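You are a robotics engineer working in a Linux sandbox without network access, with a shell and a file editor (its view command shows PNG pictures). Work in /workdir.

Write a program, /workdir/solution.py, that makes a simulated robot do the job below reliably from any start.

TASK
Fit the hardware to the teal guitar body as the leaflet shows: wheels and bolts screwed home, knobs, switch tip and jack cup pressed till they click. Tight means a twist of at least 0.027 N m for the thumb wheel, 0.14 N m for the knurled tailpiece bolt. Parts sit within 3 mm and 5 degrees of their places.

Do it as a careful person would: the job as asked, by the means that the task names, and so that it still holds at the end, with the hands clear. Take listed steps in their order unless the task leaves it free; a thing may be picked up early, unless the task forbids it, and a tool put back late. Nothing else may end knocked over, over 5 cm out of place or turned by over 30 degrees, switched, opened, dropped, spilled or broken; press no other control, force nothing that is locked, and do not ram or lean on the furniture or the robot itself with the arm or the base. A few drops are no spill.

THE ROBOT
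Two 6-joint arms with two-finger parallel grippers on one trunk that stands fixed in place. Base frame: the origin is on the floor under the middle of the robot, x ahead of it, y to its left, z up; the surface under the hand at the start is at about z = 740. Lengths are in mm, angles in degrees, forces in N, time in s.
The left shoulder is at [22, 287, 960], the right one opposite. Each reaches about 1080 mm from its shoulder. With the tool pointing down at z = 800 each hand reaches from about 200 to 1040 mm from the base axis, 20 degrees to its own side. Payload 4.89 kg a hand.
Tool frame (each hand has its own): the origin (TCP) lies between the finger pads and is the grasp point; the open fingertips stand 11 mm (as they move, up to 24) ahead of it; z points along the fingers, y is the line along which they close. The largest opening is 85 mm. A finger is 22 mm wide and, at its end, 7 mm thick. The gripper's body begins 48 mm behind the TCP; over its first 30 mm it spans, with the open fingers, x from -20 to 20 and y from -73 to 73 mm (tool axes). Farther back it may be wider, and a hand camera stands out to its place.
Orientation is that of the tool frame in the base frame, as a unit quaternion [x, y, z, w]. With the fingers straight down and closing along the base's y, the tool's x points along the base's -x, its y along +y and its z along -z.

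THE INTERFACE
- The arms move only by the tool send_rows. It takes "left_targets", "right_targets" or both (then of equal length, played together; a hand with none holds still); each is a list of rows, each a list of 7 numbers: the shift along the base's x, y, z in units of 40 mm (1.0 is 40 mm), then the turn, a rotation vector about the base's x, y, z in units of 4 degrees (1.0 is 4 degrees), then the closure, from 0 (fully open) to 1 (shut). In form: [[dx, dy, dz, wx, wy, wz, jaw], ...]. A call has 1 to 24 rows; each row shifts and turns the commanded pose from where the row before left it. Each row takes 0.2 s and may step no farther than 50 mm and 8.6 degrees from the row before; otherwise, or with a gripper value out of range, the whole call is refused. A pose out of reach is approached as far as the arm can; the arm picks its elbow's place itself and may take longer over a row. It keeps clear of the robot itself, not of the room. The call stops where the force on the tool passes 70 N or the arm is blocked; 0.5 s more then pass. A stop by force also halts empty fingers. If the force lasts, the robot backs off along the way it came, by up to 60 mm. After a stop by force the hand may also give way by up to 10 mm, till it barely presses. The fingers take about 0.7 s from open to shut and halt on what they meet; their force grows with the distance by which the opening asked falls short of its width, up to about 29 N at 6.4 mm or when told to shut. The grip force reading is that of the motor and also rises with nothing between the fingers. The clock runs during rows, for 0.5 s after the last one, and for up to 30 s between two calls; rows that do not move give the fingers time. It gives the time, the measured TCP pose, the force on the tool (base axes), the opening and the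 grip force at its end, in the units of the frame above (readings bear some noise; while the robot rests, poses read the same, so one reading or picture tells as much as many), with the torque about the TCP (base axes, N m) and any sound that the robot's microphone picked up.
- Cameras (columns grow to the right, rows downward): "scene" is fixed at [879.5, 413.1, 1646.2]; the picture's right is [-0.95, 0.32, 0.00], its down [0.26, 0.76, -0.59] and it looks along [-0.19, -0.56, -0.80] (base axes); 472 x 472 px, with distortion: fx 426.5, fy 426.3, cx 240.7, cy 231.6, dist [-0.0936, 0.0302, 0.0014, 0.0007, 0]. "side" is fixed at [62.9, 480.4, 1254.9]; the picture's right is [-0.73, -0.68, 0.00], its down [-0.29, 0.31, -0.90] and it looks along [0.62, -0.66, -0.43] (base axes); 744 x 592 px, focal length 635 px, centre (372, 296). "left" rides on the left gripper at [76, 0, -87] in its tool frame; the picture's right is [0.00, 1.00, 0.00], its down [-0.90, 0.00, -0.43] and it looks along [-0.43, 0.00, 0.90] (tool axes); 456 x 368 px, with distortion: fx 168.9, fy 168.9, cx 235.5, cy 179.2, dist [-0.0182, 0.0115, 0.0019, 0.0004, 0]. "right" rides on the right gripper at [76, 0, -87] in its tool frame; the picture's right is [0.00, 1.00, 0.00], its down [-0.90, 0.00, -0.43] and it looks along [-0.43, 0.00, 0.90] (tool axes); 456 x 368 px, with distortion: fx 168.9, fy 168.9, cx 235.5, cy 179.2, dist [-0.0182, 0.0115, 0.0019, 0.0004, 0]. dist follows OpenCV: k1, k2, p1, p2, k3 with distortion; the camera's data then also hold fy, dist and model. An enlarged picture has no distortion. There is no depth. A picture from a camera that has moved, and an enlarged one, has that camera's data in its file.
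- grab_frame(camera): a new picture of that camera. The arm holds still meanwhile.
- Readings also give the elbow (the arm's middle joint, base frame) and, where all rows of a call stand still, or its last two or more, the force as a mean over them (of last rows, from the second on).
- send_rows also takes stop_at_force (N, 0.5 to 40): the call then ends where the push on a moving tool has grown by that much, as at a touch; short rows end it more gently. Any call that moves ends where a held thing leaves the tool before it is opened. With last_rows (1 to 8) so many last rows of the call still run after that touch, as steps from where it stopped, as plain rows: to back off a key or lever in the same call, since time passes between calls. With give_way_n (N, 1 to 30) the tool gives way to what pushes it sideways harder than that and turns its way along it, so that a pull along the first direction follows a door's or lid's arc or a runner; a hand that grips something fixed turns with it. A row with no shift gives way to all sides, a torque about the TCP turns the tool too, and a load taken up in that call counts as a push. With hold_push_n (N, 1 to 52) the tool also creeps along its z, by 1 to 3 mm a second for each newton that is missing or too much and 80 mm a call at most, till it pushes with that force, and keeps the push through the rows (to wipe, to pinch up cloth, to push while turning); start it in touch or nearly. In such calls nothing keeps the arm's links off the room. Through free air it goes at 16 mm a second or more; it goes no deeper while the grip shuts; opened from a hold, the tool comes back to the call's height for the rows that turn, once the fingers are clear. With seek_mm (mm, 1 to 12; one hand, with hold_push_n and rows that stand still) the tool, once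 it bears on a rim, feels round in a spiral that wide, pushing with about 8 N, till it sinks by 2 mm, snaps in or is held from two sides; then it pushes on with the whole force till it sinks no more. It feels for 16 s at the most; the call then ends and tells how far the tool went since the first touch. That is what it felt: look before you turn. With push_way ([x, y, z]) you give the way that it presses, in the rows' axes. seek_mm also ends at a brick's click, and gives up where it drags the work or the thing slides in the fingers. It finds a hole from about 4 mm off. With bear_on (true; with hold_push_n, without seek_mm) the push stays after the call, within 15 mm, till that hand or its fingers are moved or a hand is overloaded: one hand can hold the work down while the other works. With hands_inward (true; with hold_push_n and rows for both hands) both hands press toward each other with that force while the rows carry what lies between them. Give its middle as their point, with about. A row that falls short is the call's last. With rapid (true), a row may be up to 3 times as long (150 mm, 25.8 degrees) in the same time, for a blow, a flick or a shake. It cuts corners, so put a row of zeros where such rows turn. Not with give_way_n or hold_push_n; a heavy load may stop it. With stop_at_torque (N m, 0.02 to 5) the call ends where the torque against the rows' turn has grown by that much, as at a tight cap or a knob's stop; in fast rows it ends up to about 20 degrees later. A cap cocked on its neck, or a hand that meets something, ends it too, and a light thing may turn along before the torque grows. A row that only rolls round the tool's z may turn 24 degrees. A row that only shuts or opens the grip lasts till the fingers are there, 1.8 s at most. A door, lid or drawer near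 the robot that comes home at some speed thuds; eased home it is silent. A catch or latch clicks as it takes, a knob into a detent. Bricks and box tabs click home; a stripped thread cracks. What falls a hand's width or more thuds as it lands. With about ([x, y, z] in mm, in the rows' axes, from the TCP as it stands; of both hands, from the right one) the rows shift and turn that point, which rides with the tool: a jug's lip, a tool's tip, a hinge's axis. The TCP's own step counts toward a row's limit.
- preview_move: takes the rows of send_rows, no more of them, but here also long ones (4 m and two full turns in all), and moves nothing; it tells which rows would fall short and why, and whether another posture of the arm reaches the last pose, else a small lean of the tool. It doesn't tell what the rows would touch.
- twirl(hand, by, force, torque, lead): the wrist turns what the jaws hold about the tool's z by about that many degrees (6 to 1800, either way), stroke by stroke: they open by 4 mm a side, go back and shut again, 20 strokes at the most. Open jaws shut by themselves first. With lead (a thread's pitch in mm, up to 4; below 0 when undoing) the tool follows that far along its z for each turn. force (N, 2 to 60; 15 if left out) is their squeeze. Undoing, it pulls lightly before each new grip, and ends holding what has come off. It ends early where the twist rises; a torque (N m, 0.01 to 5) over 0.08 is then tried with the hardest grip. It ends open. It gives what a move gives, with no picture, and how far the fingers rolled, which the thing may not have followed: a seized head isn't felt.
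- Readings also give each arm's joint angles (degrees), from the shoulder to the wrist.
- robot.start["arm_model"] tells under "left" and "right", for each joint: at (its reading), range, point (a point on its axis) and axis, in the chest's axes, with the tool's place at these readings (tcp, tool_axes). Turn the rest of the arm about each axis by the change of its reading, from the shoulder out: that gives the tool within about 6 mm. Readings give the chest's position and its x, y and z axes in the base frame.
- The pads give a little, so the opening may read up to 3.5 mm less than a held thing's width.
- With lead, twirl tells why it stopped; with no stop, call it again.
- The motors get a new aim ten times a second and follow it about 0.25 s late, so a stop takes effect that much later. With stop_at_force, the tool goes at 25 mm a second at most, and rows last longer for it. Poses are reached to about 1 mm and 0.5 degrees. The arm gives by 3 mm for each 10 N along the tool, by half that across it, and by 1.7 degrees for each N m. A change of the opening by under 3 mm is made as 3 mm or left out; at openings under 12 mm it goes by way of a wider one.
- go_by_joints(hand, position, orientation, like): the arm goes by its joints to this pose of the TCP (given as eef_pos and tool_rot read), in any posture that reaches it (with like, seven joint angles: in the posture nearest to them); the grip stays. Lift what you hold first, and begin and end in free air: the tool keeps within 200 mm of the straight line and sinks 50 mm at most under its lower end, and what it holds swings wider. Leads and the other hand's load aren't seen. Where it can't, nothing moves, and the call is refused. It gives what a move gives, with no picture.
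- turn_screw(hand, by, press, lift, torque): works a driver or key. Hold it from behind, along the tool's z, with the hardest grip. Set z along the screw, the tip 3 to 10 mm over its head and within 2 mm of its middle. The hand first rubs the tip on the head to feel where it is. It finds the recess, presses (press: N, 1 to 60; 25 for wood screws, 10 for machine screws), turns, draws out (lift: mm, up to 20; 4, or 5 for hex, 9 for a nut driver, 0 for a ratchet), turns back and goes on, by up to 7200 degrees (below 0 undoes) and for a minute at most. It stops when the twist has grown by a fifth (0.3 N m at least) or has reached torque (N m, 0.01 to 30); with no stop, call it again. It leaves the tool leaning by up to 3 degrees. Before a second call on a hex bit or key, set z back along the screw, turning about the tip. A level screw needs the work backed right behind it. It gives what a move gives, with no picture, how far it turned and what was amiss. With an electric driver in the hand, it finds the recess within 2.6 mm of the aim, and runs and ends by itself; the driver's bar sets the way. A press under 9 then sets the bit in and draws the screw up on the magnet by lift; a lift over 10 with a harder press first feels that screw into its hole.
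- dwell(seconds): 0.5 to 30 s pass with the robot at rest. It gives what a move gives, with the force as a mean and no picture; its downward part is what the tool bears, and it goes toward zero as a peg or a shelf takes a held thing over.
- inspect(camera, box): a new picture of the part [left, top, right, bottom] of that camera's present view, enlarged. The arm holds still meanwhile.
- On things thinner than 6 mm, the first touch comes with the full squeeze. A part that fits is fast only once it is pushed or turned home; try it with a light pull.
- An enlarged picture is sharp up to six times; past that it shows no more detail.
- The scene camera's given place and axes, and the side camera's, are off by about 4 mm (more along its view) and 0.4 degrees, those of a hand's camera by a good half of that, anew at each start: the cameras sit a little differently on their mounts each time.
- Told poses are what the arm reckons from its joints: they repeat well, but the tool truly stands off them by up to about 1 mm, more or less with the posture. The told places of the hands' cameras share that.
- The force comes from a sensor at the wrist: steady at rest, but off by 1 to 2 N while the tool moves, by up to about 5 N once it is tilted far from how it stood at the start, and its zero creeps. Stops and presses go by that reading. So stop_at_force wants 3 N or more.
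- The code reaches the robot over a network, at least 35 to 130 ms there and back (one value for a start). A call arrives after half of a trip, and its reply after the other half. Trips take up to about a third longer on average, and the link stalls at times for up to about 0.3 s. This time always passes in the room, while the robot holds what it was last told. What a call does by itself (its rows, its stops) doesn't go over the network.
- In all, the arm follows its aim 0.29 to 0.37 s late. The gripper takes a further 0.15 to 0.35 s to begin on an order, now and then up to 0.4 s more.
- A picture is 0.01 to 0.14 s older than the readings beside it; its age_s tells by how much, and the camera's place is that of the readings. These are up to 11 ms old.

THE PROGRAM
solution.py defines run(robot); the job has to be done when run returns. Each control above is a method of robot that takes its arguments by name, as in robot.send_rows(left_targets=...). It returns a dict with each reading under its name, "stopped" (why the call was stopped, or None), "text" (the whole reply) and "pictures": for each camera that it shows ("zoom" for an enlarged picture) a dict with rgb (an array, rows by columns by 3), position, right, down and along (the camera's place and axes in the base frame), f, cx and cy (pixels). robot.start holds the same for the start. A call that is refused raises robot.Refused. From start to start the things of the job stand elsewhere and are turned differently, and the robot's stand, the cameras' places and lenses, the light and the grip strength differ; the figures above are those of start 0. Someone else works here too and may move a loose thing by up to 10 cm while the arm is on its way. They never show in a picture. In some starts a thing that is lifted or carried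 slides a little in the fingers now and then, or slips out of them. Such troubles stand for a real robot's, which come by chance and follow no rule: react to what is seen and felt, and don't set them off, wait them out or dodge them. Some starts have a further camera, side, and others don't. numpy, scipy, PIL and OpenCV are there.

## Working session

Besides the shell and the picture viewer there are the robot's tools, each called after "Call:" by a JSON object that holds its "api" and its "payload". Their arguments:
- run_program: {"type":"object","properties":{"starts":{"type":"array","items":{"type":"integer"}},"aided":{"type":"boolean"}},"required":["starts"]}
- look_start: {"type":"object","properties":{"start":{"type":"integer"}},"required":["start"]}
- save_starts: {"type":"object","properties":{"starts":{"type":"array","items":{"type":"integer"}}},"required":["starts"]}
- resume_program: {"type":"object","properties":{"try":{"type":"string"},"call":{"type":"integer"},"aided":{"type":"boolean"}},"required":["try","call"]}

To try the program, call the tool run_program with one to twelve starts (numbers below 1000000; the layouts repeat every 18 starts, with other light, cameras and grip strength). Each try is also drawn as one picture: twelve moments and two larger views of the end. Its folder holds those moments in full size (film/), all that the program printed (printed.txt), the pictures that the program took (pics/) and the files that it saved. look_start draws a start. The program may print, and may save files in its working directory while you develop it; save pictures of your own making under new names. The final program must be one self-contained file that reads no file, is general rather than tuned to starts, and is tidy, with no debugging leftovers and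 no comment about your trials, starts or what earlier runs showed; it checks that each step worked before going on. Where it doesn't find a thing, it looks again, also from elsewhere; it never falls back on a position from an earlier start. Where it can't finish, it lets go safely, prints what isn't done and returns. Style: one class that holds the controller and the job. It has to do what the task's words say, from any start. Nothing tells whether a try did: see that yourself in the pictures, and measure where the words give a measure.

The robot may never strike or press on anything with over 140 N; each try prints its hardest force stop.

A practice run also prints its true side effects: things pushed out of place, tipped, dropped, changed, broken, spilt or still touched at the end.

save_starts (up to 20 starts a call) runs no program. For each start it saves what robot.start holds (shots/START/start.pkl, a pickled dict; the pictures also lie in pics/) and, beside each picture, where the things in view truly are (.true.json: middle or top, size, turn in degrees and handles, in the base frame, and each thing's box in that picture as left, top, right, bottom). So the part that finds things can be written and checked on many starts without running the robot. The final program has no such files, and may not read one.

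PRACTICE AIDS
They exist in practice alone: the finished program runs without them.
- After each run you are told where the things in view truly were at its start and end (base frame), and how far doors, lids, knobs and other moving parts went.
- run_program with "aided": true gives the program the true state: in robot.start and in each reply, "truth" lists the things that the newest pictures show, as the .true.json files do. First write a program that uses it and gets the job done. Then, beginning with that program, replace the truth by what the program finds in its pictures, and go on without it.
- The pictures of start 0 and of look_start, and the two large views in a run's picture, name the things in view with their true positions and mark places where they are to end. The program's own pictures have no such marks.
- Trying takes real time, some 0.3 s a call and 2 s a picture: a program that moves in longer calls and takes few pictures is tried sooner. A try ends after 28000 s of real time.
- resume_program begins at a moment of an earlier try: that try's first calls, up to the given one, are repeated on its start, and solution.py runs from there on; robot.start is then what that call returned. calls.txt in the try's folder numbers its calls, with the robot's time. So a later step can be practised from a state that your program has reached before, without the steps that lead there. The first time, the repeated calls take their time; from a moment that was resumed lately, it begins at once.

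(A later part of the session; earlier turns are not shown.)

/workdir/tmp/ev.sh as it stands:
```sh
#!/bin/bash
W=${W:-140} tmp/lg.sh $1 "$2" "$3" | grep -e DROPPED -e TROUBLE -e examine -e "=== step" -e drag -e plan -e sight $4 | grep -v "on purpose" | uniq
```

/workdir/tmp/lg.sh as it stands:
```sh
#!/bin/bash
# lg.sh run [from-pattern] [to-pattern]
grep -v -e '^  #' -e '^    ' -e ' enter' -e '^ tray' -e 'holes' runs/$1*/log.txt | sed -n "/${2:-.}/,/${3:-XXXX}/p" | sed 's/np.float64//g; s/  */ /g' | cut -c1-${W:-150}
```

```bash
cd /workdir && for r in 103 99 107 106; do echo "--- $r"; grep -A7 -m2 "^ drag" runs/023_start$r/log.txt | grep -v -e off -e TROUBLE -e "=== st" | cut -c1-175 | sed 's/np.float64//g; s/  */ /g'; done; tmp/ev.sh 023_start103 "step thumb" | head -30;  tmp/ev.sh 023_start103 "step tailpiece" | head -12
```

```text
--- 103
 drag right [685.63 133.87 774.36] [26.81 22.5 0. ] 0 0
 #146 t275/5 l 11 [479.7, 419.3, 1000.0] [-0.1, -0.3, 0.0] F[0.2, 0.2, 0.1] Tz0.01 w85.2 g0.1 
 #147 t280/5 r 19 [686.0, 134.1, 812.8] [0.0, 0.0, 0.1] F[-0.1, -0.8, 0.7] Tz0.0 w0.0 g29.8 
 #148 t283/4 r 12 {'stop_at_force': 3} [685.7, 134.0, 799.7] [0.0, 0.0, 0.1] F[-0.1, -0.8, 1.0] Tz0.01 w0.0 g30.2 stopped in row 12 (rightF's li
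 #149 t286/4 r 10 {'stop_at_force': 8} [712.4, 156.3, 799.4] [0.0, 0.0, 0.1] F[0.0, -0.2, 0.1] Tz0.0 w0.0 g29.6 
 #150 t287/2 r 2 [713.4, 156.4, 819.4] [0.0, 0.0, 0.1] F[0.1, -0.3, 0.3] Tz-0.01 w0.0 g30.1 
--
 drag right [685.78 133.86 774.07] [26.81 22.5 0. ] 0 0
 #167 t319/4 l 11 [479.7, 419.7, 999.4] [0.0, 0.0, -0.2] F[0.4, 0.5, -0.2] Tz0.02 w85.2 g0.1 
 #168 t324/6 r 19 [686.0, 133.6, 813.3] [0.1, -0.1, -0.1] F[0.0, -0.5, 0.7] Tz0.0 w0.0 g27.4 
 #169 t327/4 r 13 {'stop_at_force': 3} [686.0, 133.8, 799.7] [0.0, -0.1, -0.1] F[0.4, -0.8, 1.6] Tz0.0 w0.0 g26.9 stopped in row 13 (rightF's li
 #170 t330/4 r 10 {'stop_at_force': 8} [713.2, 155.6, 799.6] [0.1, -0.1, -0.1] F[0.0, -0.8, 0.2] Tz-0.01 w0.0 g27.2 
 #171 t331/2 r 2 [712.9, 156.2, 819.8] [0.1, -0.1, -0.1] F[0.6, -0.3, -0.4] Tz-0.02 w0.0 g27.4 
--- 99
 drag right [673.3 -79.18 798.01] [17.5 30.31 0. ] 0 0
 #465 t846/4 r 11 [674.0, -78.5, 837.2] [0.2, 0.3, -0.2] F[1.0, 0.3, 0.6] Tz0.01 w0.0 g30.5 
 #466 t850/5 r 13 {'stop_at_force': 3} [673.7, -78.6, 822.0] [0.2, 0.3, -0.2] F[0.6, 1.0, 1.6] Tz0.01 w0.0 g30.4 stopped in row 13 (rightF's li
 #467 t852/5 r 10 {'stop_at_force': 8} [691.4, -48.5, 822.1] [0.2, 0.3, -0.2] F[0.6, 0.6, -0.3] Tz0.0 w0.0 g30.8 
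 #468 t854/1 r 2 [691.7, -48.6, 841.7] [0.2, 0.3, -0.2] F[0.6, 1.0, -0.7] Tz-0.01 w0.0 g30.7 
--- 107
 drag right [ 796.78 -202.8 770.79] [-32.89 11.97 0. ] 0 0
 #76 t151/6 r 11 [796.8, -202.6, 809.1] [0.3, 0.1, 0.1] F[-0.5, 0.2, 0.5] Tz0.01 w0.0 g30.7 
 #77 t154/5 r 12 {'stop_at_force': 3} [796.7, -202.6, 795.2] [0.3, 0.1, 0.1] F[-0.4, 0.8, 0.9] Tz0.0 w0.0 g28.0 stopped in row 12 (rightF's li
 #78 t157/5 r 10 {'stop_at_force': 8} [763.9, -190.0, 795.6] [0.3, 0.1, 0.1] F[0.0, 0.4, -0.3] Tz-0.02 w0.0 g30.6 
 #79 t158/2 r 2 [763.7, -189.7, 815.8] [0.3, 0.1, 0.1] F[-0.3, 0.0, -0.5] Tz-0.02 w0.0 g30.1 
--
 drag right [ 797.12 -202.94 771.2 ] [-32.89 11.97 0. ] 0 0
 #95 t188/7 r 11 [797.2, -202.8, 809.9] [-0.1, 0.0, 0.0] F[-0.6, 0.0, 0.2] Tz0.01 w0.0 g30.2 
 #96 t191/6 r 12 {'stop_at_force': 3} [797.5, -203.0, 795.2] [0.0, 0.0, 0.0] F[-0.2, 0.3, 1.3] Tz0.01 w0.0 g27.8 stopped in row 12 (rightF's li
 #97 t194/4 r 10 {'stop_at_force': 8} [763.9, -191.2, 794.8] [0.0, 0.0, 0.0] F[0.5, -0.2, 0.0] Tz0.0 w0.0 g31.0 
 #98 t195/3 r 2 [764.4, -191.3, 815.5] [0.0, 0.0, 0.0] F[0.2, 0.0, -0.3] Tz-0.01 w0.0 g30.5 
--- 106
 drag right [ 445.56 -256.14 757.65] [-35. 0. 0.] 0 0
 #159 t288/5 r 12 [445.7, -256.6, 796.9] [0.1, 0.0, -0.3] F[0.6, 0.6, 0.4] Tz-0.01 w0.0 g19.6 
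 #160 t291/4 r 13 {'stop_at_force': 3} [445.8, -256.6, 778.3] [0.1, 0.0, -0.3] F[0.2, 1.1, 0.2] Tz0.0 w0.0 g19.1 
 #161 t294/3 r 10 {'stop_at_force': 8} [411.3, -256.5, 778.7] [0.1, 0.0, -0.3] F[0.3, 0.1, 0.0] Tz-0.04 w0.0 g19.7 
 #162 t294/3 r 2 [411.3, -256.6, 798.4] [0.1, 0.0, -0.3] F[0.3, 0.2, 0.2] Tz-0.03 w0.0 g19.7 
 === step thumb wheel 0 call 118
 plan left [61.52 25. -0. ] [686.53 133.25 786.41] 34.0 False 0.0
[31] sight thumb wheel [0.44 0.77 0.21] 27.88 0.74
 TROUBLE the fingers did not close on it
 === step thumb wheel 1 call 129
[36] examine thumb wheel [685.63 133.87 764.46] 90.1 0.73 1.4
 drag right [685.63 133.87 774.36] [26.81 22.5 0. ] 0 0
 TROUBLE it lies too awkwardly
 === step thumb wheel 2 call 150
[41] examine thumb wheel [685.78 133.86 764.17] 90.09 0.75 1.43
 drag right [685.78 133.86 774.07] [26.81 22.5 0. ] 0 0
 TROUBLE it lies too awkwardly
 === step thumb wheel 3 call 171
[46] examine thumb wheel [690.3 143.45 765.09] 89.98 0.7 1.41
 drag right [690.3 143.45 774.98] [35. 0. 0.] 0 0
 TROUBLE it lies too awkwardly
 === step thumb wheel 4 call 192
[51] examine thumb wheel [702.73 140.01 758.63] 0.0 0.71 1.88
 plan left [0. 0. 0.] [702.73 140.01 780.51] 34.0 True 0.0
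[52] sight thumb wheel [0.14 0.05 0.16] 0.0 0.79
 TROUBLE row 9 steps farther than a row can; nothing moved
 === step thumb wheel 5 call 214
 plan left [0. 0. 0.] [ 638.98 -210.18 809.39] 34.0 True 0.0
[56] sight thumb wheel [-0.06 0.13 0.14] 0.0 0.72
 === step thumb wheel 0 call 323
 plan left [0. 0. 0.] [679.78 168.5 788.37] 34.0 True 0.0
[61] sight thumb wheel [0.13 0.55 0.15] 0.0 0.75
 === step bridge 0 call 422
 plan left [-13.51 -40. 0. ] [ 523.01 -460.08 766.77] 33.35 False 0.0
[66] sight bridge [-2.64 -0.75 -0.03] 0.0 0.68
 === step tailpiece 0 call 470
 plan right [47.17 40. -0. ] [ 510.45 -513.88 766.86] 47.49 False 0.0
[78] sight tailpiece [-0.13 -1.18 -0.31] 0.0 0.85
 plan right [-0.23 -0. 0. ] [ 640.83 -208.6 810.66] 32.0 True 0.0
[80] sight tailpiece [ 0.78 -0.16 -0.68] 0.0 0.88
 DROPPED tailpiece [654.6 -91.8 850.3]
 === step tailpiece 1 call 489
[85] examine tailpiece [ 643.45 -188.71 791.07] 0.0 0.72 1.73
 drag right [ 643.45 -188.71 797.57] [-26.81 -22.5 0. ] 0 0
 TROUBLE it lies too awkwardly
 === step tailpiece 2 call 507
[90] examine tailpiece [ 643.08 -188.83 791.06] 0.0 0.72 1.84
```

```bash
cd /workdir && sed -n '/=== step bridge 2/,/=== step bridge 3/p' runs/023_start106/log.txt | cut -c1-165 | sed 's/np.float64//g; s/  */ /g' | grep -v off | sed -n 8,42p; for r in 90 91 99 102 105; do echo "--- $r"; tmp/ev.sh 023_start$r | grep -e DROPPED -e examine -e TROUBLE; done
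```

```text
[115] survey [670.03 -6.34 740. ]
 #608 t1195/5 r 11 [666.4, 1.2, 904.3] [-59.8, -0.1, 0.1] F[0.4, 1.0, 1.4] Tz-0.02 w85.1 g0.0 
 #610 t1200/4 r 21 [666.3, -6.9, 903.6] [59.7, -0.2, 0.0] F[0.2, 0.4, 0.8] Tz-0.01 w85.1 g0.0 
[117] examine bridge [669.23 0.81 791.73] 90.0 0.56 1.4
 enter bridge [669.23 0.81 791.73] 90.0 1.96
 plan right [ 0.24 -0. -0. ] [669.23 0.81 815.2 ] 27.0 False 35.0
 #612 t1233/23 r 11 [669.6, 0.6, 859.9] [0.1, 0.0, -0.2] F[0.6, -0.1, 1.7] Tz-0.03 w27.4 g0.0 
[118] sight bridge [-0.32 -0.54 -0.3 ] 90.0 0.76
 #614 t1234/1 r 2 [669.1, -0.1, 828.8] [0.1, 0.0, -0.2] F[0.0, 0.3, 1.4] Tz0.0 w27.4 g0.0 
 #615 t1236/2 r 5 {'stop_at_force': 5} [669.0, 0.3, 815.0] [0.1, 0.0, -0.2] F[0.2, -0.2, 1.3] Tz-0.01 w27.4 g0.0 
 #616 t1237/2 r 1 [669.1, 0.3, 815.0] [0.1, 0.0, -0.2] F[0.6, -0.1, 1.3] Tz-0.01 w12.9 g34.7 
 #617 t1239/2 r 4 [668.6, 0.1, 839.7] [0.1, 0.0, -0.2] F[0.6, 1.0, 0.4] Tz-0.01 w12.9 g35.2 
 #618 t1242/5 r 11 [670.4, -22.6, 854.0] [-0.2, -0.0, 54.9] F[1.9, -2.3, 2.4] Tz0.24 w12.9 g35.0 
 slid [-4.62 -5.49 -0.43] [-0.07 0.4 -2.93] 0.87 0.73
[119] hold bridge [-4.62 -5.49 -0.43] [-0.07 0.4 -2.93] 0.87
 #620 t1243/2 r 2 [667.2, -26.6, 827.3] [1.9, 1.9, 55.0] F[1.9, -2.4, 2.0] Tz0.25 w12.9 g35.2 
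 #621 t1245/3 r 7 {'stop_at_force': 3} [667.2, -26.1, 817.4] [1.8, 1.9, 55.0] F[1.5, -2.5, 2.0] Tz0.18 w12.9 g34.9 
 #622 t1247/2 r 1 [667.2, -26.2, 817.4] [2.3, 1.9, 55.0] F[1.1, -2.8, 2.5] Tz0.15 w18.6 g0.2 
 #623 t1248/1 r 4 [668.4, -47.0, 831.3] [2.3, 1.9, 55.0] F[1.3, -2.3, 2.0] Tz0.15 w18.6 g0.1 
 #624 t1249/1 r 1 [668.3, -46.8, 849.5] [2.3, 1.9, 54.9] F[1.6, -2.6, 1.5] Tz0.19 w18.6 g0.1 
 #625 t1252/3 r 11 [694.6, -6.5, 1070.6] [0.2, 0.1, 0.2] F[0.7, 1.0, 0.9] Tz-0.03 w85.1 g0.1 
[120] survey [669.88 -6.4 740. ]
 #630 t1260/6 r 11 [658.4, -4.2, 931.4] [-59.8, -0.1, -0.2] F[1.0, 0.4, 1.1] Tz-0.03 w85.1 g0.2 
 #632 t1265/4 r 21 [658.1, -11.8, 930.8] [59.8, 0.0, 0.2] F[0.6, -0.1, 0.8] Tz-0.01 w85.1 g0.1 
[122] examine bridge [663.96 -5.26 791.89] 90.0 0.58 1.29
 enter bridge [663.96 -5.26 791.89] 90.0 1.86
 plan right [-1.54 -0. 0. ] [663.96 -5.26 815.36] 27.0 False 35.0
 #634 t1298/19 r 12 [664.3, -4.9, 860.7] [-1.4, -0.0, -0.2] F[0.4, 0.1, 0.6] Tz0.0 w27.4 g0.2 
[123] sight bridge [ 0.09 -0.46 -0.42] 90.0 0.83
 #636 t1300/1 r 2 [664.6, -5.9, 829.5] [-1.7, 0.0, 0.1] F[0.1, 0.6, 0.6] Tz-0.01 w27.4 g0.0 
 #637 t1301/2 r 5 {'stop_at_force': 5} [664.3, -5.9, 814.9] [-1.7, 0.0, 0.1] F[0.4, 0.5, 1.4] Tz0.0 w27.4 g0.0 
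 #638 t1303/2 r 1 [664.3, -5.8, 815.0] [-1.7, 0.0, 0.1] F[0.4, 0.2, 1.5] Tz0.0 w12.9 g35.0 
 #639 t1304/2 r 4 [664.1, -5.8, 839.7] [-1.7, 0.0, 0.1] F[1.1, 0.5, 0.4] Tz0.0 w12.9 g34.4 
 #640 t1307/5 r 11 [670.1, -22.3, 853.5] [-0.1, 0.1, 55.2] F[1.6, -2.5, 2.3] Tz0.21 w12.9 g35.4 
 slid [-5.36 -5.9 -0.3 ] [-0.44 0.19 -2.2 ] 0.86 0.75
--- 90
 TROUBLE row 23 steps farther than a row can; nothing moved
 TROUBLE its site is out of reach
 DROPPED pickup [726.4 -3. 865.6]
[29] examine pickup [736.17 -40.31 798.81] 0.0 0.9 1.96
 DROPPED tumbling tailpiece [ 698.24 -176.39 849.83]
[55] examine tailpiece [501.3 -10.27 747.74] 97.37 0.52 1.84
 TROUBLE the fingers did not close on it
[61] examine tailpiece [490.76 166.9 750.56] 76.88 0.67 1.03
[63] examine tailpiece [489.91 -99.33 753.55] 76.4 0.64 0.97
[65] examine tailpiece [491.56 199. 747.46] 77.34 0.66 0.95
[68] examine tailpiece [499.17 236.71 748.64] 99.16 0.59 1.08
[70] examine tailpiece [498.71 264.03 751.83] 99.08 0.59 1.07
[72] examine tailpiece [498.51 295.62 752.2 ] 99.21 0.59 1.02
[75] examine tailpiece [ 683.96 -211.31 795. ] 88.79 0.58 1.77
[80] examine tailpiece [751.84 -4.75 791.35] 0.0 0.61 1.84
--- 91
 DROPPED thumb wheel [ 684.4 -269.7 849.2]
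[30] examine thumb wheel [ 689.67 -245.68 787.65] 0.0 0.71 1.81
--- 99
 DROPPED pickup [ 823.3 -263.7 865.9]
[20] examine pickup [ 844.28 -324.59 802.62] 90.0 0.93 1.95
[25] examine pickup [805.37 -73.28 799.05] 0.0 0.94 1.95
 DROPPED pickup [ 819.5 -226.9 853.5]
[35] examine pickup [ 834.99 -332.57 798.97] 0.0 0.95 1.9
 DROPPED thumb wheel [ 736.3 -169.7 850. ]
[45] examine thumb wheel [ 737.95 -164.7 787.16] 0.0 0.72 1.82
 DROPPED tumbling thumb wheel [ 658.13 -115.36 837.03]
 TROUBLE row 6 steps farther than a row can; nothing moved
[56] examine thumb wheel [ 645.57 -134.7 788.66] 9.32 0.78 1.77
 TROUBLE the fingers did not close on it
[62] examine thumb wheel [ 639.77 -127.26 787.32] 0.0 0.75 1.83
 DROPPED tumbling tailpiece [696.86 -95.04 833.26]
[79] examine tailpiece [673.3 -79.18 790.89] 3.98 0.72 1.5
 TROUBLE it lies too awkwardly
[84] examine tailpiece [674.11 -78.15 790.99] 3.58 0.71 1.42
[86] examine orange knob [655.64 111.45 748.25] 0.0 0.74 1.33
--- 102
 DROPPED tumbling bridge [ 640.28 -285.77 834.72]
[40] examine bridge [ 647.81 -304.01 791.13] 0.0 0.69 1.73
 TROUBLE the fingers met something
[46] examine bridge [ 647.81 -304.14 791.12] 0.0 0.7 1.84
 TROUBLE the fingers met something
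[52] examine bridge [ 647.77 -304.1 790.61] 0.0 0.68 1.83
--- 105
 DROPPED tumbling thumb wheel [ 710.74 -101.42 803.78]
[28] examine thumb wheel [ 691.72 -128.91 742.72] 0.0 0.72 1.88
 DROPPED thumb wheel [ 592.5 -159.2 832.7]
[39] examine thumb wheel [602.42 -98.34 758.34] 0.0 0.71 1.62
```

```bash
cd /workdir; ls; wc -l src/*; cat build.sh; cat tmp/dev.py; cat tmp/main_dev.py
```

```text
__pycache__
build.sh
pics
runs
shots
solution.py
src
start0
tmp
  123 src/10_geometry.py
  104 src/20_shapes.py
  135 src/25_models.py
   39 src/28_maps.py
  169 src/30_vision.py
  205 src/35_finding.py
   48 src/38_grasps.py
  238 src/40_motion.py
  221 src/45_survey.py
  252 src/50_handling.py
  206 src/60_job.py
 1740 total
#!/bin/bash
# usage: [DROP="{'all': .5}"] [SEED=0] build.sh [snapshot]
(cat src/*.py tmp/dev.py; echo "DROP = ${DROP:-dict()}; SEED = ${SEED:-0}; STOP = ${STOP:-99}; TUMBLE = ${TUMBLE:-0}; SKIP = ${SKIP:-()}"; if [ -n "$1" ]; then echo "RESUME = '$1'"; else echo "RESUME = None"; fi; cat tmp/main_dev.py) > solution.py && python -c "import solution"


import pickle, time
np.set_printoptions(suppress=True, linewidth=220, precision=2)


class Spy:
    def __init__(s, robot):
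        s.r = robot; s.start = robot.start; s.Refused = robot.Refused; s.f = open('log.txt', 'w'); s.n = 0; s.truth = robot.start.get('truth')

    def __getattr__(s, name):
        def call(**kw):
            t0 = time.time(); r = getattr(s.r, name)(**kw); s.n += 1; t0 = time.time() - t0
            if r.get('truth'): s.truth = r['truth']
            if 'time' in r and name != 'grab_frame':
                h = kw.get('hand') or ('left' if 'left_targets' in kw else 'right')
                rows = kw.get(h + '_targets'); o = {k: v for k, v in kw.items() if 'targets' not in k and k != 'hand'}
                P = frame(r[h + '_eef_pos']); P[:3, :3] = Rotation.from_quat(r[h + '_tool_rot']).as_matrix()
                extra = [l for l in r['text'].split('\n') if l.strip() and not l.startswith(('left_', 'right_', 'chest', 'time', 'truth', 'left joints', 'right joints'))]
                print(f"  #{s.n} t{r['time']:.0f}/{t0:.0f} {h[0]} {name if not rows else len(rows)} {o or ''} {r[h+'_eef_pos']} {tool_angles(P).round(1).tolist()} F{r[h+'_force']} Tz{r[h+'_torque'][2]} w{r[h+'_width']} g{r[h+'_grasp_force']} {' | '.join(l[:150].replace(' hand): the force on the tool changed by as much as was asked; the commanded pose now lies on the row', 'F')[:(30 if 'force on the tool changed' in l else 150)] for l in extra)}", file=s.f, flush=True)
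            return r
        return call


NAMES = {id(v): k for k, v in globals().items() if isinstance(v, SimpleNamespace)}


class Dev(Fitter):
    def __init__(s, robot, resume=None):
        s.shots = []; s.n0 = 0
        if not resume: return Fitter.__init__(s, Spy(robot))
        p = pickle.Unpickler(open(resume, 'rb')); p.persistent_load = lambda k: globals()[k]
        d, start = p.load(); s.robot = Spy(robot); s.robot.start = {**robot.start, **start}
        Fitter.__init__(s, s.robot); vars(s).update(d); s.ready = True; s.n0 = int(resume.split('snap_')[1][:-4])

    def debug(s, *a, view=None, views=(), fits=()):
        tag = ''
        if a[0] == '=== step':
            with open(f'snap_{s.robot.n + s.n0}.pkl', 'wb') as f:
                p = pickle.Pickler(f); p.persistent_id = lambda o: NAMES.get(id(o))
                p.dump(({k: v for k, v in vars(s).items() if k not in ('robot', 'state', 'shots', 'solved', 'n0', 'get_ready', 'rng', 'dropped')}, {k: s.robot.start[k] for k in ('pictures', 'arm_model')}))
            a += (f'call {s.robot.n + s.n0}',); s.dump()
        for view in [view] if view is not None else views:
            tag = f'[{len(s.shots)}]'
            s.shots.append(dict(name=' '.join(x for x in a[:2] if isinstance(x, str)), rgb=view.rgb, pose=view.pose, focal=view.focal, centre=view.centre, screens=view.screens, n=s.robot.n, things=[(p, NAMES[id(m)]) for p, m in s.standing()], world=(s.body, s.mat, s.tray, s.leaflet, s.table_end), fitted=[(at, NAMES[id(m)]) for at, m in s.fitted], loose=[(q.pose, NAMES[id(q.model)]) for q in s.loose],
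                                fits=[([k for k, v in globals().items() if v is m][0], p) for m, p in fits], truth=s.robot.truth, tool=s.pose(s.hand) if s.hand else None))
        print(tag, *[round(x, 2) if isinstance(x, float) else x for x in a], file=s.robot.f, flush=True)

    def fit(s, model, at, feature, again):
        if len(s.fitted) >= STOP: raise KeyboardInterrupt
        if len(s.fitted) in SKIP:
            s.skipped = getattr(s, 'skipped', []) + [model]; s.fitted.append(((*at, -40), SimpleNamespace(**vars(model)))); NAMES[id(s.fitted[-1][1])] = NAMES[id(model)]; return
        try: Fitter.fit(s, model, at, feature, again)
        except Trouble as trouble:
            'on purpose' in str(trouble) or print('T', model.name[:12], str(trouble)[:32]); raise

    def travel(s, hand, target, opening=None):
        if not hasattr(s, 'rng'): s.rng = np.random.default_rng(int(abs(s.aim['right'][0, 3]) * 1000) + SEED); s.dropped = set()
        key = len(s.fitted)
        if s.held and key not in s.dropped and lean(s.held.pose) < 10 and s.rng.random() < DROP.get(s.held.model.name, DROP.get('all', 0)) and norm((target - s.aim[hand])[:2, 3]) > 60 and (way := s.route(hand, target)):
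            s.dropped.add(key)
            if s.rng.random() < TUMBLE: s.tumble(hand)
            poses = legs([s.aim[hand], *way], 32); k = int(s.rng.integers(1, len(poses)))
            poses = [s.aim[hand]] + poses[:k + 4]
            rows = [[*map(float, np.r_[(b - a)[:3, 3] / 40, turn_between(a, b) / 4]), 1.0 if i < k else closure_for(s.held.width + 14)] for i, (a, b) in enumerate(zip(poses, poses[1:]))]
            rows += [[0] * 6 + rows[-1][6:]] * 3
            for j in range(len(rows) % 24 - 24 if len(rows) % 24 else 0, len(rows), 24): s.note(s.robot.send_rows(**{hand + '_targets': rows[max(j, 0):j + 24]}))
            s.aim[hand] = s.pose(hand); s.closure[hand] = rows[-1][6]; s.held.pose = s.pose(hand); s.debug('DROPPED', s.held.model.name, s.pose(hand)[:3, 3]); s.lose(s.held)
            raise Trouble('dropped on purpose')
        Fitter.travel(s, hand, target, opening)

    def tumble(s, hand):
        part, ter = s.held, s.terrain(s.held, 3)
        for _ in range(200):
            at = apply(s.body, (s.rng.uniform(-150, 200), s.rng.uniform(-380, 200), 30))
            T = upright(at, s.rng.uniform(-80, 80)) @ frame(turn=(0, 0 if part.model.long else s.rng.uniform(-30, 70), 0)) @ frame(turn=(s.rng.choice([-1, 1]) * s.rng.uniform(50, 75), 0, 0)) @ frame(turn=(0, 180, 0))
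            T = raised(T, 4 - clearance(ter, np.vstack([apply(T, hand_points(part.width, part.width + 30)), apply(T @ part.in_hand, part.model.points)])))
            if T[2, 3] - ground(ter, T[:3, 3]) < 65 and T[2, 3] < 860 and s.reaches(hand, T) and s.route(hand, T):
                Fitter.travel(s, hand, T); s.set_jaws(part.width + 25); s.move(hand, T @ frame(-UP * 40)); part.pose = T; s.debug('DROPPED tumbling', part.model.name, T[:3, 3]); s.lose(part)
                raise Trouble('dropped on purpose')

    def dump(s):
        pickle.dump(s.shots, open('shots.pkl', 'wb'))



def run(robot):
    s = Dev(robot, RESUME)
    try:
        s.run()
    except KeyboardInterrupt:
        print('stop after', len(s.fitted))
    except Exception as e:
        import traceback
        print('CRASH', repr(e)[:100]); traceback.print_exc(file=s.robot.f)
    s.robot.f.flush(); s.dump()
```

```bash
cd /workdir; cat src/10_geometry.py src/20_shapes.py
```

```text
"""Fits the hardware to the teal guitar body in the leaflet's order.

Lengths are mm and angles degrees. A pose is a 4 x 4 matrix in the base frame.
"""
import itertools
from contextlib import suppress
from functools import lru_cache
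from types import SimpleNamespace

import cv2
import numpy as np
from scipy.optimize import least_squares
from scipy.spatial import ConvexHull
from scipy.spatial.transform import Rotation

UP = np.array([0.0, 0.0, 1.0])
inv = np.linalg.inv
norm = np.linalg.norm


# ---------------------------------------------------------------- geometry

def frame(place=(0, 0, 0), turn=(0, 0, 0)):
    """Pose from a place and a rotation vector."""
    pose = np.eye(4)
    pose[:3, :3] = cv2.Rodrigues(np.radians(np.asarray(turn, float)))[0]
    pose[:3, 3] = place
    return pose


def upright(place, yaw=0.0):
    return frame(place, (0, 0, yaw))


def tool_pose(place, yaw=0.0, tilt=0.0):
    """Fingers down, closing level; a positive tilt lifts the hand's camera."""
    return upright(place, yaw) @ frame(turn=(0, 180 + tilt, 0))


def tool_angles(pose):
    """Yaw, tilt and sideways lean of a tool pose."""
    return Rotation.from_matrix(pose[:3, :3] @ np.diag([-1.0, 1.0, -1.0])).as_euler("ZYX", degrees=True)


def shifted(pose, shift):
    return frame(shift) @ pose


def raised(pose, height):
    return shifted(pose, UP * height)


def swivelled(pose, point, yaw):
    """The pose turned about the upright through one of its points."""
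    pivot = apply(pose, point)
    return upright(pivot, yaw) @ shifted(pose, -pivot)


def apply(pose, points):
    return np.asarray(points, float) @ pose[:3, :3].T + pose[:3, 3]


def turn_between(start, end):
    """Rotation vector, in base axes, that takes one pose's axes to another's."""
    return Rotation.from_matrix(end[:3, :3] @ start[:3, :3].T).as_rotvec(degrees=True)


def heading(vector):
    return np.degrees(np.arctan2(vector[1], vector[0]))


def lean(pose):
    return np.degrees(np.arccos(np.clip(pose[2, 2], -1, 1)))


def wrap(angle, period=360):
    return (angle + period / 2) % period - period / 2


def unit(vectors):
    return vectors / np.maximum(norm(vectors, axis=-1, keepdims=True), 1e-9)


def arm_chain(model, angles):
    """Tool pose, joint points and joint axes, in the chest's axes, at these joint angles."""
    moved, points, axes = np.eye(4), [], []
    for point, axis, change in zip(model["point"], model["axis"], np.subtract(angles, model["at"])):
        points.append(apply(moved, point))
        axes.append(moved[:3, :3] @ axis)
        moved = moved @ frame(point, np.multiply(axis, change)) @ frame(np.negative(point))
    tool = frame(model["tcp"])
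    tool[:3, :3] = np.transpose(model["tool_axes"])
    return moved @ tool, np.array(points), np.array(axes)


def arm_solve(model, target):
    """Joint angles and joint points for a tool pose in the chest's axes, or None."""
    angles = np.array(model["at"], float)
    low, high = np.transpose(model["range"])
    for _ in range(40):
        tool, points, axes = arm_chain(model, angles)
        error = np.r_[target[:3, 3] - tool[:3, 3], np.radians(turn_between(tool, target)) * 200]
        if norm(error) < 0.5:
            return angles, points
        jacobian = np.c_[np.cross(axes, tool[:3, 3] - points), axes * 200].T
        step = np.degrees(np.linalg.solve(jacobian.T @ jacobian + 30 * np.eye(len(angles)), jacobian.T @ error))
        angles = np.clip(angles + step * min(1, 30 / abs(step).max()), low, high)
    return None


def middle_of(model, pose):
    return apply(pose, UP * model.height / 2)


def gripped(part, tool):
    """Pose of a part in the tool's frame once the fingers have squared and centred it."""
    pose = inv(tool) @ part.pose
    if not part.model.long:
        pose = pose @ upright((0, 0, 0), heading(pose[1]) - 90)
    across = max((side * pose[:3, k] for k in (1, 2) for side in (-1, 1)), key=lambda axis: axis[1])
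    turn = unit(np.cross(across, (0, 1, 0))) * np.degrees(np.arccos(min(across[1], 1)))
    middle = middle_of(part.model, pose)
    return frame(middle * (1, 0, 1), turn) @ shifted(pose, -middle)


# ---------------------------------------------------------------- shapes

def outline(core, radius, spacing):
    """Points round a convex core (point, line or polygon) grown by a radius: (core points, normals)."""
    core = np.asarray(core, float)
    sides = np.roll(core, -1, axis=0) - core
    facing = np.arctan2(-sides[:, 0], sides[:, 1])
    bases, angles = [], []
    for k, corner in enumerate(core):
        sweep = (facing[k] - facing[k - 1]) % (2 * np.pi) or 2 * np.pi
        count = max(int(sweep * radius / spacing), int(sweep * 2.6)) if radius else 0
        angles += list(facing[k - 1] + sweep * (np.arange(count) + 0.5) / max(count, 1))
        bases += [corner] * count
        count = int(norm(sides[k]) / spacing)
        angles += [facing[k]] * count
        bases += [corner + sides[k] * (i + 0.5) / count for i in range(count)]
    return np.array(bases), np.c_[np.cos(angles), np.sin(angles)]


def ring(core, radius, height, spacing):
    """Points and tangents of a level outline."""
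    bases, normals = outline(core, radius, spacing)
    level = np.zeros(len(bases))
    return np.c_[bases + radius * normals, level + height], np.c_[-normals[:, 1], normals[:, 0], level]


def dot(x=0.0, y=0.0):
    return [(x, y)]


def box(half_x, half_y, x=0.0, y=0.0):
    return [(x + half_x, y + half_y), (x - half_x, y + half_y), (x - half_x, y - half_y), (x + half_x, y - half_y)]


def bar(half_length):
    return [(half_length, 0), (-half_length, 0)]


def hexagon(across, x=0.0, y=0.0):
    return [(x + across / 3 ** 0.5 * np.cos(a), y + across / 3 ** 0.5 * np.sin(a)) for a in np.arange(6) * np.pi / 3]


def hull(core, profile):
    """Half spaces of a convex solid."""
    around = np.exp(1j * np.arange(24) * np.pi / 12)
    points = [(x + r * a.real, y + r * a.imag, z) for x, y in core for r, z, *_ in profile for a in around]
    return np.unique(ConvexHull(points).equations.round(4), axis=0)


def shape(solids, marks=(), spacing=0.7):
    """A thing's model.

    solids: (core, profile), a profile being (radius, height, is a crease) from the bottom up;
    marks: (core, radius, height) of holes and spots on its level faces.
    A ring that is no crease shows only where one of the two faces that meet in it is turned away.
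    """
    rings = [(*ring(core, r, z, spacing), np.array([[0, 1], [0, -1]])) for core, r, z in marks]
    for core, profile in solids:
        faces = [(0, -1)] + [(z1 - z0, r0 - r1) for (r0, z0, _), (r1, z1, _) in zip(profile, profile[1:])] + [(0, 1)]
        for k, (r, z, crease) in enumerate(profile):
            rings.append((*ring(core, r, z, spacing), np.array([[0, 1], [0, -1]] if crease else faces[k:k + 2])))
    points, tangents = (np.vstack([entry[k] for entry in rings]) for k in (0, 1))
    slopes = np.concatenate([np.broadcast_to(faces, (len(found), 2, 2)) for found, _, faces in rings])
    normals = slopes[..., :1] * np.cross(tangents, UP)[:, None] + slopes[..., 1:] * UP
    return SimpleNamespace(solids=solids, spacing=spacing, hulls=[hull(*solid) for solid in solids],
                           points=points, tangents=tangents, normals=normals)


def hidden(points, eye, planes, slack):
    """Which points a convex solid, shrunk by slack, hides from the eye."""
    at_point = points @ planes[:, :3].T + planes[:, 3] + slack
    change = eye @ planes[:, :3].T + planes[:, 3] + slack - at_point
    crossing = -at_point / np.where(abs(change) < 1e-9, 1e-9, change)
    enter = np.where(change <= -1e-9, crossing, 0).max(axis=1)
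    leave = np.where(change > -1e-9, crossing, 1).min(axis=1)
    return enter < leave


def visible_edges(model, eye):
    """Points and tangents of the model's edges and contours as seen from the eye (its own frame)."""
    shows = np.einsum("nfk,nk->nf", model.normals, eye - model.points).prod(axis=1) < 0
    points, tangents = [model.points[shows]], [model.tangents[shows]]
    for core, profile in model.solids:
        for (r0, z0, _), (r1, z1, _) in zip(profile, profile[1:]):
            count = int(np.hypot(r1 - r0, z1 - z0) / model.spacing)
            if count < 2:
                continue
            for corner in np.asarray(core, float):
                to_eye = eye[:2] - corner
                cosine = (r0 + (r1 - r0) / (z1 - z0) * (eye[2] - z0)) / max(norm(to_eye), 1e-6)
                for side in (-1, 1) if abs(cosine) < 1 else ():
                    angle = np.arctan2(to_eye[1], to_eye[0]) + side * np.arccos(cosine)
                    normal = np.array([np.cos(angle), np.sin(angle)])
                    if corner @ normal >= max(np.dot(core, normal)) - 1e-6:
                        low, high = np.r_[corner + r0 * normal, z0], np.r_[corner + r1 * normal, z1]
                        points.append(low + np.outer((np.arange(count) + 0.5) / count, high - low))
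                        tangents.append(np.tile(unit(high - low), (count, 1)))
    points, tangents = np.vstack(points), np.vstack(tangents)
    seen = np.ones(len(points), bool)
    for planes in model.hulls:
        seen &= ~hidden(points, eye, planes, 0.05)
    return points[seen], tangents[seen]
```

```bash
cd /workdir; cat src/25_models.py src/28_maps.py
```

```text
def placed(planes, pose):
    """Half spaces of a solid that stands at this pose."""
    normals = planes[:, :3] @ pose[:3, :3].T
    return np.c_[normals, planes[:, 3] - normals @ pose[:3, 3]]


def hardware(name, count, solids, marks=(), spacing=0.7, **facts):
    model = shape(solids, marks, spacing)
    vars(model).update(name=name, count=count, long=False, rests=(0,), pitch=0, clicks=False, push=0, clear=0.45, slack=4,
                       height=model.points[:, 2].max(), radius=norm(model.points[:, :2], axis=1).max())
    model.steepest = 63 if facts.get("long") else 56
    vars(model).update(facts)
    return model


def fingertip(opening):
    """How far the fingertips stand ahead of the TCP."""
    return np.interp(opening, (9, 25, 42, 64, 85), (24, 23.4, 21.7, 17.5, 10.5))


def grid(*axes):
    return np.stack(np.meshgrid(*axes), axis=-1).reshape(-1, len(axes))


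@lru_cache(maxsize=256)
def hand_points(width, opening):
    """Points of a hand whose fingers close from an opening to a width, in the tool frame."""
    tip = fingertip(width)
    half = np.vstack([
        grid(np.linspace(-11, 11, 9), np.linspace(width / 2 + 0.5, opening / 2 + 7, 5), tip - np.r_[0, 4, 9, 16, 25]),
        grid((-18, 0, 18), opening / 2 + np.r_[0, 8, 16], [tip - 33]),
        grid((-14, 0, 14), opening / 2 + np.r_[24, 34], [tip - 45]),
        grid((-25, 0, 25), (0, 25, 50), [-46]),
        grid((-14, 0, 14), (62, 71), [-59]),
        grid((-70, -40, 45), (0, 40), (-72, -140, -210)),
        grid((60, 85, 110), (0, 20), (-70, -100, -130))])
    return np.vstack([half, half * (1, -1, 1)])


def finger_hulls(opening):
    """Half spaces of the two fingers and the palm, in the tool frame."""
    tip = fingertip(opening)
    pads = [hull(box(11, 3.7, 0, side * (opening / 2 + 3.7)), [(0.1, tip - 38), (0.1, tip)]) for side in (-1, 1)]
    links = [hull(box(18, 12, 0, side * (opening / 2 + 13)), [(0.1, -60), (0.1, tip - 36)]) for side in (-1, 1)]
    return pads + links + [hull(box(20, 73), [(0.1, -80), (0.1, -48)])]


def assembly(things, marks=(), spacing=1.5):
    """One model of several upright things, each given as (place, model)."""
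    return shape([(np.add(core, at[:2]), [(radius, height + at[2], crease) for radius, height, crease in profile])
                  for at, model in things for core, profile in model.solids], marks, spacing)


# ---------------------------------------------------------------- the job

TABLE = 740.0

# rests: the tilts at which a loose part can lie, the likeliest first. The fingers close on its width
# between one of the floors and the height hold. Over its site, its foot is first guided at the height
# entry, is let go at the height release, after a push if it has one, and ends at the height seat.
# clear: how well a picture must bear out its edges.
PICKUP = hardware("pickup", 2, [(box(38.5, 13.5), [(0.5, 0, 0), (3, 1, 0), (4, 3.5, 0), (4, 24.5, 0), (3, 27, 0), (0.5, 28, 0)])],
                  [(dot(x), 2.6, 28.2) for x in np.arange(-25, 26, 10)], 1.5, long=True,
                  rests=(0, 90, 180), width=35, floors=[4, 15], hold=25, entry=0, release=-11.5, seat=-17, clear=0.7)
WHEEL = hardware("thumb wheel", 2, [(dot(), [(9.9, 0, 1), (9.9, 4.5, 0), (9.5, 5, 1)])], [(dot(), 2.3, 5)],
                 width=20, floors=[0.8], hold=4.5, entry=21, release=7, seat=3.4, pitch=0.7, twist=0.027)
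BRIDGE = hardware("bridge", 1, [(bar(37.5), [(6.5, 0, 1), (6.5, 9.3, 1)]), (box(30, 2), [(0.3, 9.3, 0), (0.3, 13, 1)])],
                  [(dot(x), 2.5, 9.3) for x in (-37, 37)], 1.0, long=True,
                  rests=(0, 90, 140), width=13, floors=[1.5], hold=9, entry=21, release=8.5, seat=8.4)
TAILPIECE = hardware("tailpiece", 1, [(bar(42), [(9, 0, 1), (9, 13, 1)])], [(dot(x), 4.5, 13) for x in (-41, 41)], 1.0,
                     long=True, rests=(0, 90), width=18, floors=[2], hold=12, entry=0, release=0, seat=0, slack=2.5)
BOLT = hardware("tailpiece bolt", 2,
                [(dot(), [(3.95, 0, 1), (3.95, 22.8, 0)]), (dot(), [(9.95, 22.8, 1), (9.95, 30, 0), (9.2, 31, 1)])],
                rests=(75, 180), width=20, floors=[23.8], hold=30, entry=13, release=-1, seat=-9.7, pitch=1.25, twist=0.14)
ORANGE_KNOB, BLACK_KNOB = (
    hardware(colour + " knob", 2, [(dot(), [(12.5, 0, 1), (12.5, 1.5, 0)]), (dot(), [(11.8, 1.5, 0), (11.4, 14.5, 0), (10.5, 16, 1)])],
             [(dot(), 3.1, 0)], rests=(0, 94, 180), width=23.5, floors=[4], hold=14, entry=14, release=8.5, seat=3.5, clicks=True)
    for colour in ("orange", "black"))
RING = hardware("switch ring", 1, [(dot(), [(17.5, 0, 1), (17.5, 2, 1)])], [(dot(), 6.3, 2)],
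                width=35, floors=[-2, 0.3], hold=2, entry=7, release=4.5, seat=0)
TIP = hardware("switch tip", 1, [(dot(), [(4.85, 0, 1), (6, 10.5, 0), (6, 15.8, 1), (3.9, 18, 0)])], [(dot(), 1.9, 0)], 0.5,
               rests=(84, 0), width=12, floors=[7], hold=14, entry=22, release=16.5, seat=10.5, clicks=True, push=20)
CUP = hardware("jack cup", 1, [(dot(), [(9.15, 0, 1), (9.15, 15, 0)]), (dot(), [(14, 15, 1), (14, 17.4, 0), (13.45, 18, 1)])],
               [(dot(), 3.2, 22)], rests=(72, 180, 0), width=28, floors=[13], hold=17.5, entry=0, release=-10, seat=-15, clicks=True)
HARDWARE = [PICKUP, WHEEL, BRIDGE, TAILPIECE, BOLT, ORANGE_KNOB, BLACK_KNOB, RING, TIP, CUP]

# The body's frame lies on its top face, midway between the tailpiece holes; the neck is toward -y.
BODY_HEIGHT = 45
BODY_OUTLINE = [(116, -320), (99, -322), (54, -294), (29, -297), (29, -218), (-29, -218), (-29, -297), (-36, -297), (-50, -269),
                (-117, -267), (-131, -235), (-110, -129), (-121, -98), (-156, -39), (-165, 10), (-150, 68), (-103, 105), (-25, 126),
                (62, 121), (119, 97), (148, 69), (164, 15), (149, -54), (122, -103), (114, -140), (143, -239), (144, -267)]
MAT_OUTLINE, MAT_HEIGHT = box(170, 230, 0, -100), 3
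BODY_MIDDLE = (0, -98, 0)
CAVITIES, POSTS, HOLES = [(0, -88), (0, -184)], [(-37, -46), (37, -46)], [(-41, 0), (41, 0)]
ORANGE_POTS, BLACK_POTS = [(-98, -66), (-125, -21)], [(-85, 12), (-112, 57)]
SWITCH, JACK = (83, -246), (-45, 82)
BODY_FACES = [(box(42, 17, *at), -17) for at in CAVITIES] + [(BODY_OUTLINE, 0), (box(29, 39.5, 0, -257.5), -16)]
SPARE_PLACES = [(45, 62), (10, 72), (100, -10), (105, 45), (-20, -135), (-85, -215)]
BODY_MARKS = [(box(38.65, 13.65, *at), 4.35, 0) for at in CAVITIES] + [(dot(*at), 4.3, 0) for at in HOLES] + [(dot(*JACK), 9.5, 0)]

CAVITY = shape([], [(box(38.65, 13.65), 4.35, 0)], 1.0)
POST = shape([(dot(), [(2, 0, 1), (2, 20.1, 0), (1.1, 21, 1)])], spacing=0.4)
POST_PAIR = assembly([((x, 0, z), model) for x in (-37, 37) for model, z in ((POST, 0), (WHEEL, WHEEL.seat))], spacing=0.6)
HOLE_PAIR = shape([], [(dot(*at), 4.3, 0) for at in HOLES], 0.5)
TAILPIECE_HOLE = shape([], [(dot(), 4.5, 13)], 0.5)
POT = shape([(hexagon(12), [(0, 0, 0), (0, 3, 1)]), (dot(), [(3, 3, 0), (3, 13.2, 1), (2.2, 14, 1)])], spacing=0.4)
LEVER = shape([(dot(), [(6, 0, 1), (6, 6.15, 0), (5.15, 7, 1)]), (dot(), [(1.75, 7, 0), (1.75, 21.5, 0), (1.25, 22, 1)])],
              spacing=0.4)
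JACK_HOLE = shape([], [(dot(), 9.5, 0)])
STUDS = [((*at, 0), model) for model, places in ((POST, POSTS), (POT, ORANGE_POTS + BLACK_POTS), (LEVER, [SWITCH])) for at in places]

# The leaflet's steps: the part, its place on the body and the feature that is seen there.
STEPS = [(model, at, feature) for model, places, feature in (
    (PICKUP, CAVITIES, CAVITY), (WHEEL, POSTS, POST), (BRIDGE, [(0, -46)], POST_PAIR), (TAILPIECE, [(0, 0)], HOLE_PAIR),
    (BOLT, HOLES, TAILPIECE_HOLE), (ORANGE_KNOB, ORANGE_POTS, POT), (BLACK_KNOB, BLACK_POTS, POT),
    (RING, [SWITCH], LEVER), (TIP, [SWITCH], LEVER), (CUP, [JACK], JACK_HOLE)) for at in places]

# The tray's frame lies in the middle of its top face.
TRAY_HEIGHT, TRAY_OUTLINE = 16, box(108, 50)
TRAY = shape([(TRAY_OUTLINE, [(0, -TRAY_HEIGHT, 1), (0, 0, 1)])], spacing=2)
PEGS = shape([(dot(*at), [(radius, 0, 1), (radius, height, 1)]) for at, radius, height in
              [((-80.5, 0), 8, 8), ((-80.5, 0), 6, 15), ((22.5, 25), 2, 10)]
              + [((-32.5, y), radius, height) for y in (-25, 25) for radius, height in ((5, 8), (2, 16))]])
TRAY_SEATS = ([(RING, frame((-80.5, 0, 8))), (TIP, frame((22.5, 25, 0))), (CUP, frame((22.5, -25, -8)))]
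              + [(model, frame((x, y, z))) for model, x, z in ((WHEEL, -32.5, 8), (BOLT, 82.5, -13)) for y in (-25, 25)])
LEANING_WHEELS = [[upright((-32.5, y, 0), yaw) @ frame((12, 0, 4.5), (0, 26, 0)) for yaw in range(0, 360, 20)] for y in (-25, 25)]

# The leaflet, with a margin; its frame lies in the middle of its foot, with x pointing to its back.
LEAFLET = shape([(box(100 - x / 2, 220, 92 + x / 2), [(0, 0, 1), (0, 1.73 * x + 25, 1)]) for x in range(0, 150, 10)], spacing=20)

# Where to look for the parts, in the body's frame: the first round, then farther afield.
LOOKOUTS = [(-120, -370), (190, -370), (30, 220), (-150, 180), (200, 180)]
MORE_LOOKOUTS = [(-130, -100), (150, -100), (-100, 450), (200, 450), (40, -420)]


# ---------------------------------------------------------------- height maps

MAP_CORNER, MAP_SIZE = np.array([-200, -1200]), (2400, 1700)


def cells(points):
    return np.clip(np.round(np.asarray(points)[..., :2] - MAP_CORNER), 0, np.subtract(MAP_SIZE[::-1], 1)).astype(np.int32)


def tops(pose, model):
    """For each solid of a thing, the corners of a level face that covers it from above."""
    clouds = [apply(pose, np.vstack([ring(core, r + 1, z, model.spacing + 2)[0] for r, z, _ in profile]))
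              for core, profile in model.solids]
    return [np.maximum(points[ConvexHull(points[:, :2]).vertices], (-np.inf, -np.inf, points[:, 2].max())) for points in clouds]


def height_map(faces, things):
    """Heights in cells of 1 mm of level faces, of which the first lie uppermost, and of things, each given as (pose, model)."""
    heights = np.full(MAP_SIZE, TABLE, np.float32)
    for corners in faces[::-1] + sorted((top for thing in things for top in tops(*thing)), key=lambda top: top[0, 2]):
        cv2.fillPoly(heights, [cells(corners)], float(corners[0, 2]))
    return heights


def ground(terrain, points):
    at = cells(points)
    return terrain[at[..., 1], at[..., 0]]


def clearance(terrain, points):
    """How far the points keep over the terrain; below zero, they sink into it."""
    return (points[:, 2] - ground(terrain, points)).min()


def grown(terrain, margin):
    """The terrain with its rises widened by a margin, or narrowed by one below zero."""
    return (cv2.dilate if margin > 0 else cv2.erode)(terrain, np.ones((2 * abs(margin) + 1,) * 2))
```

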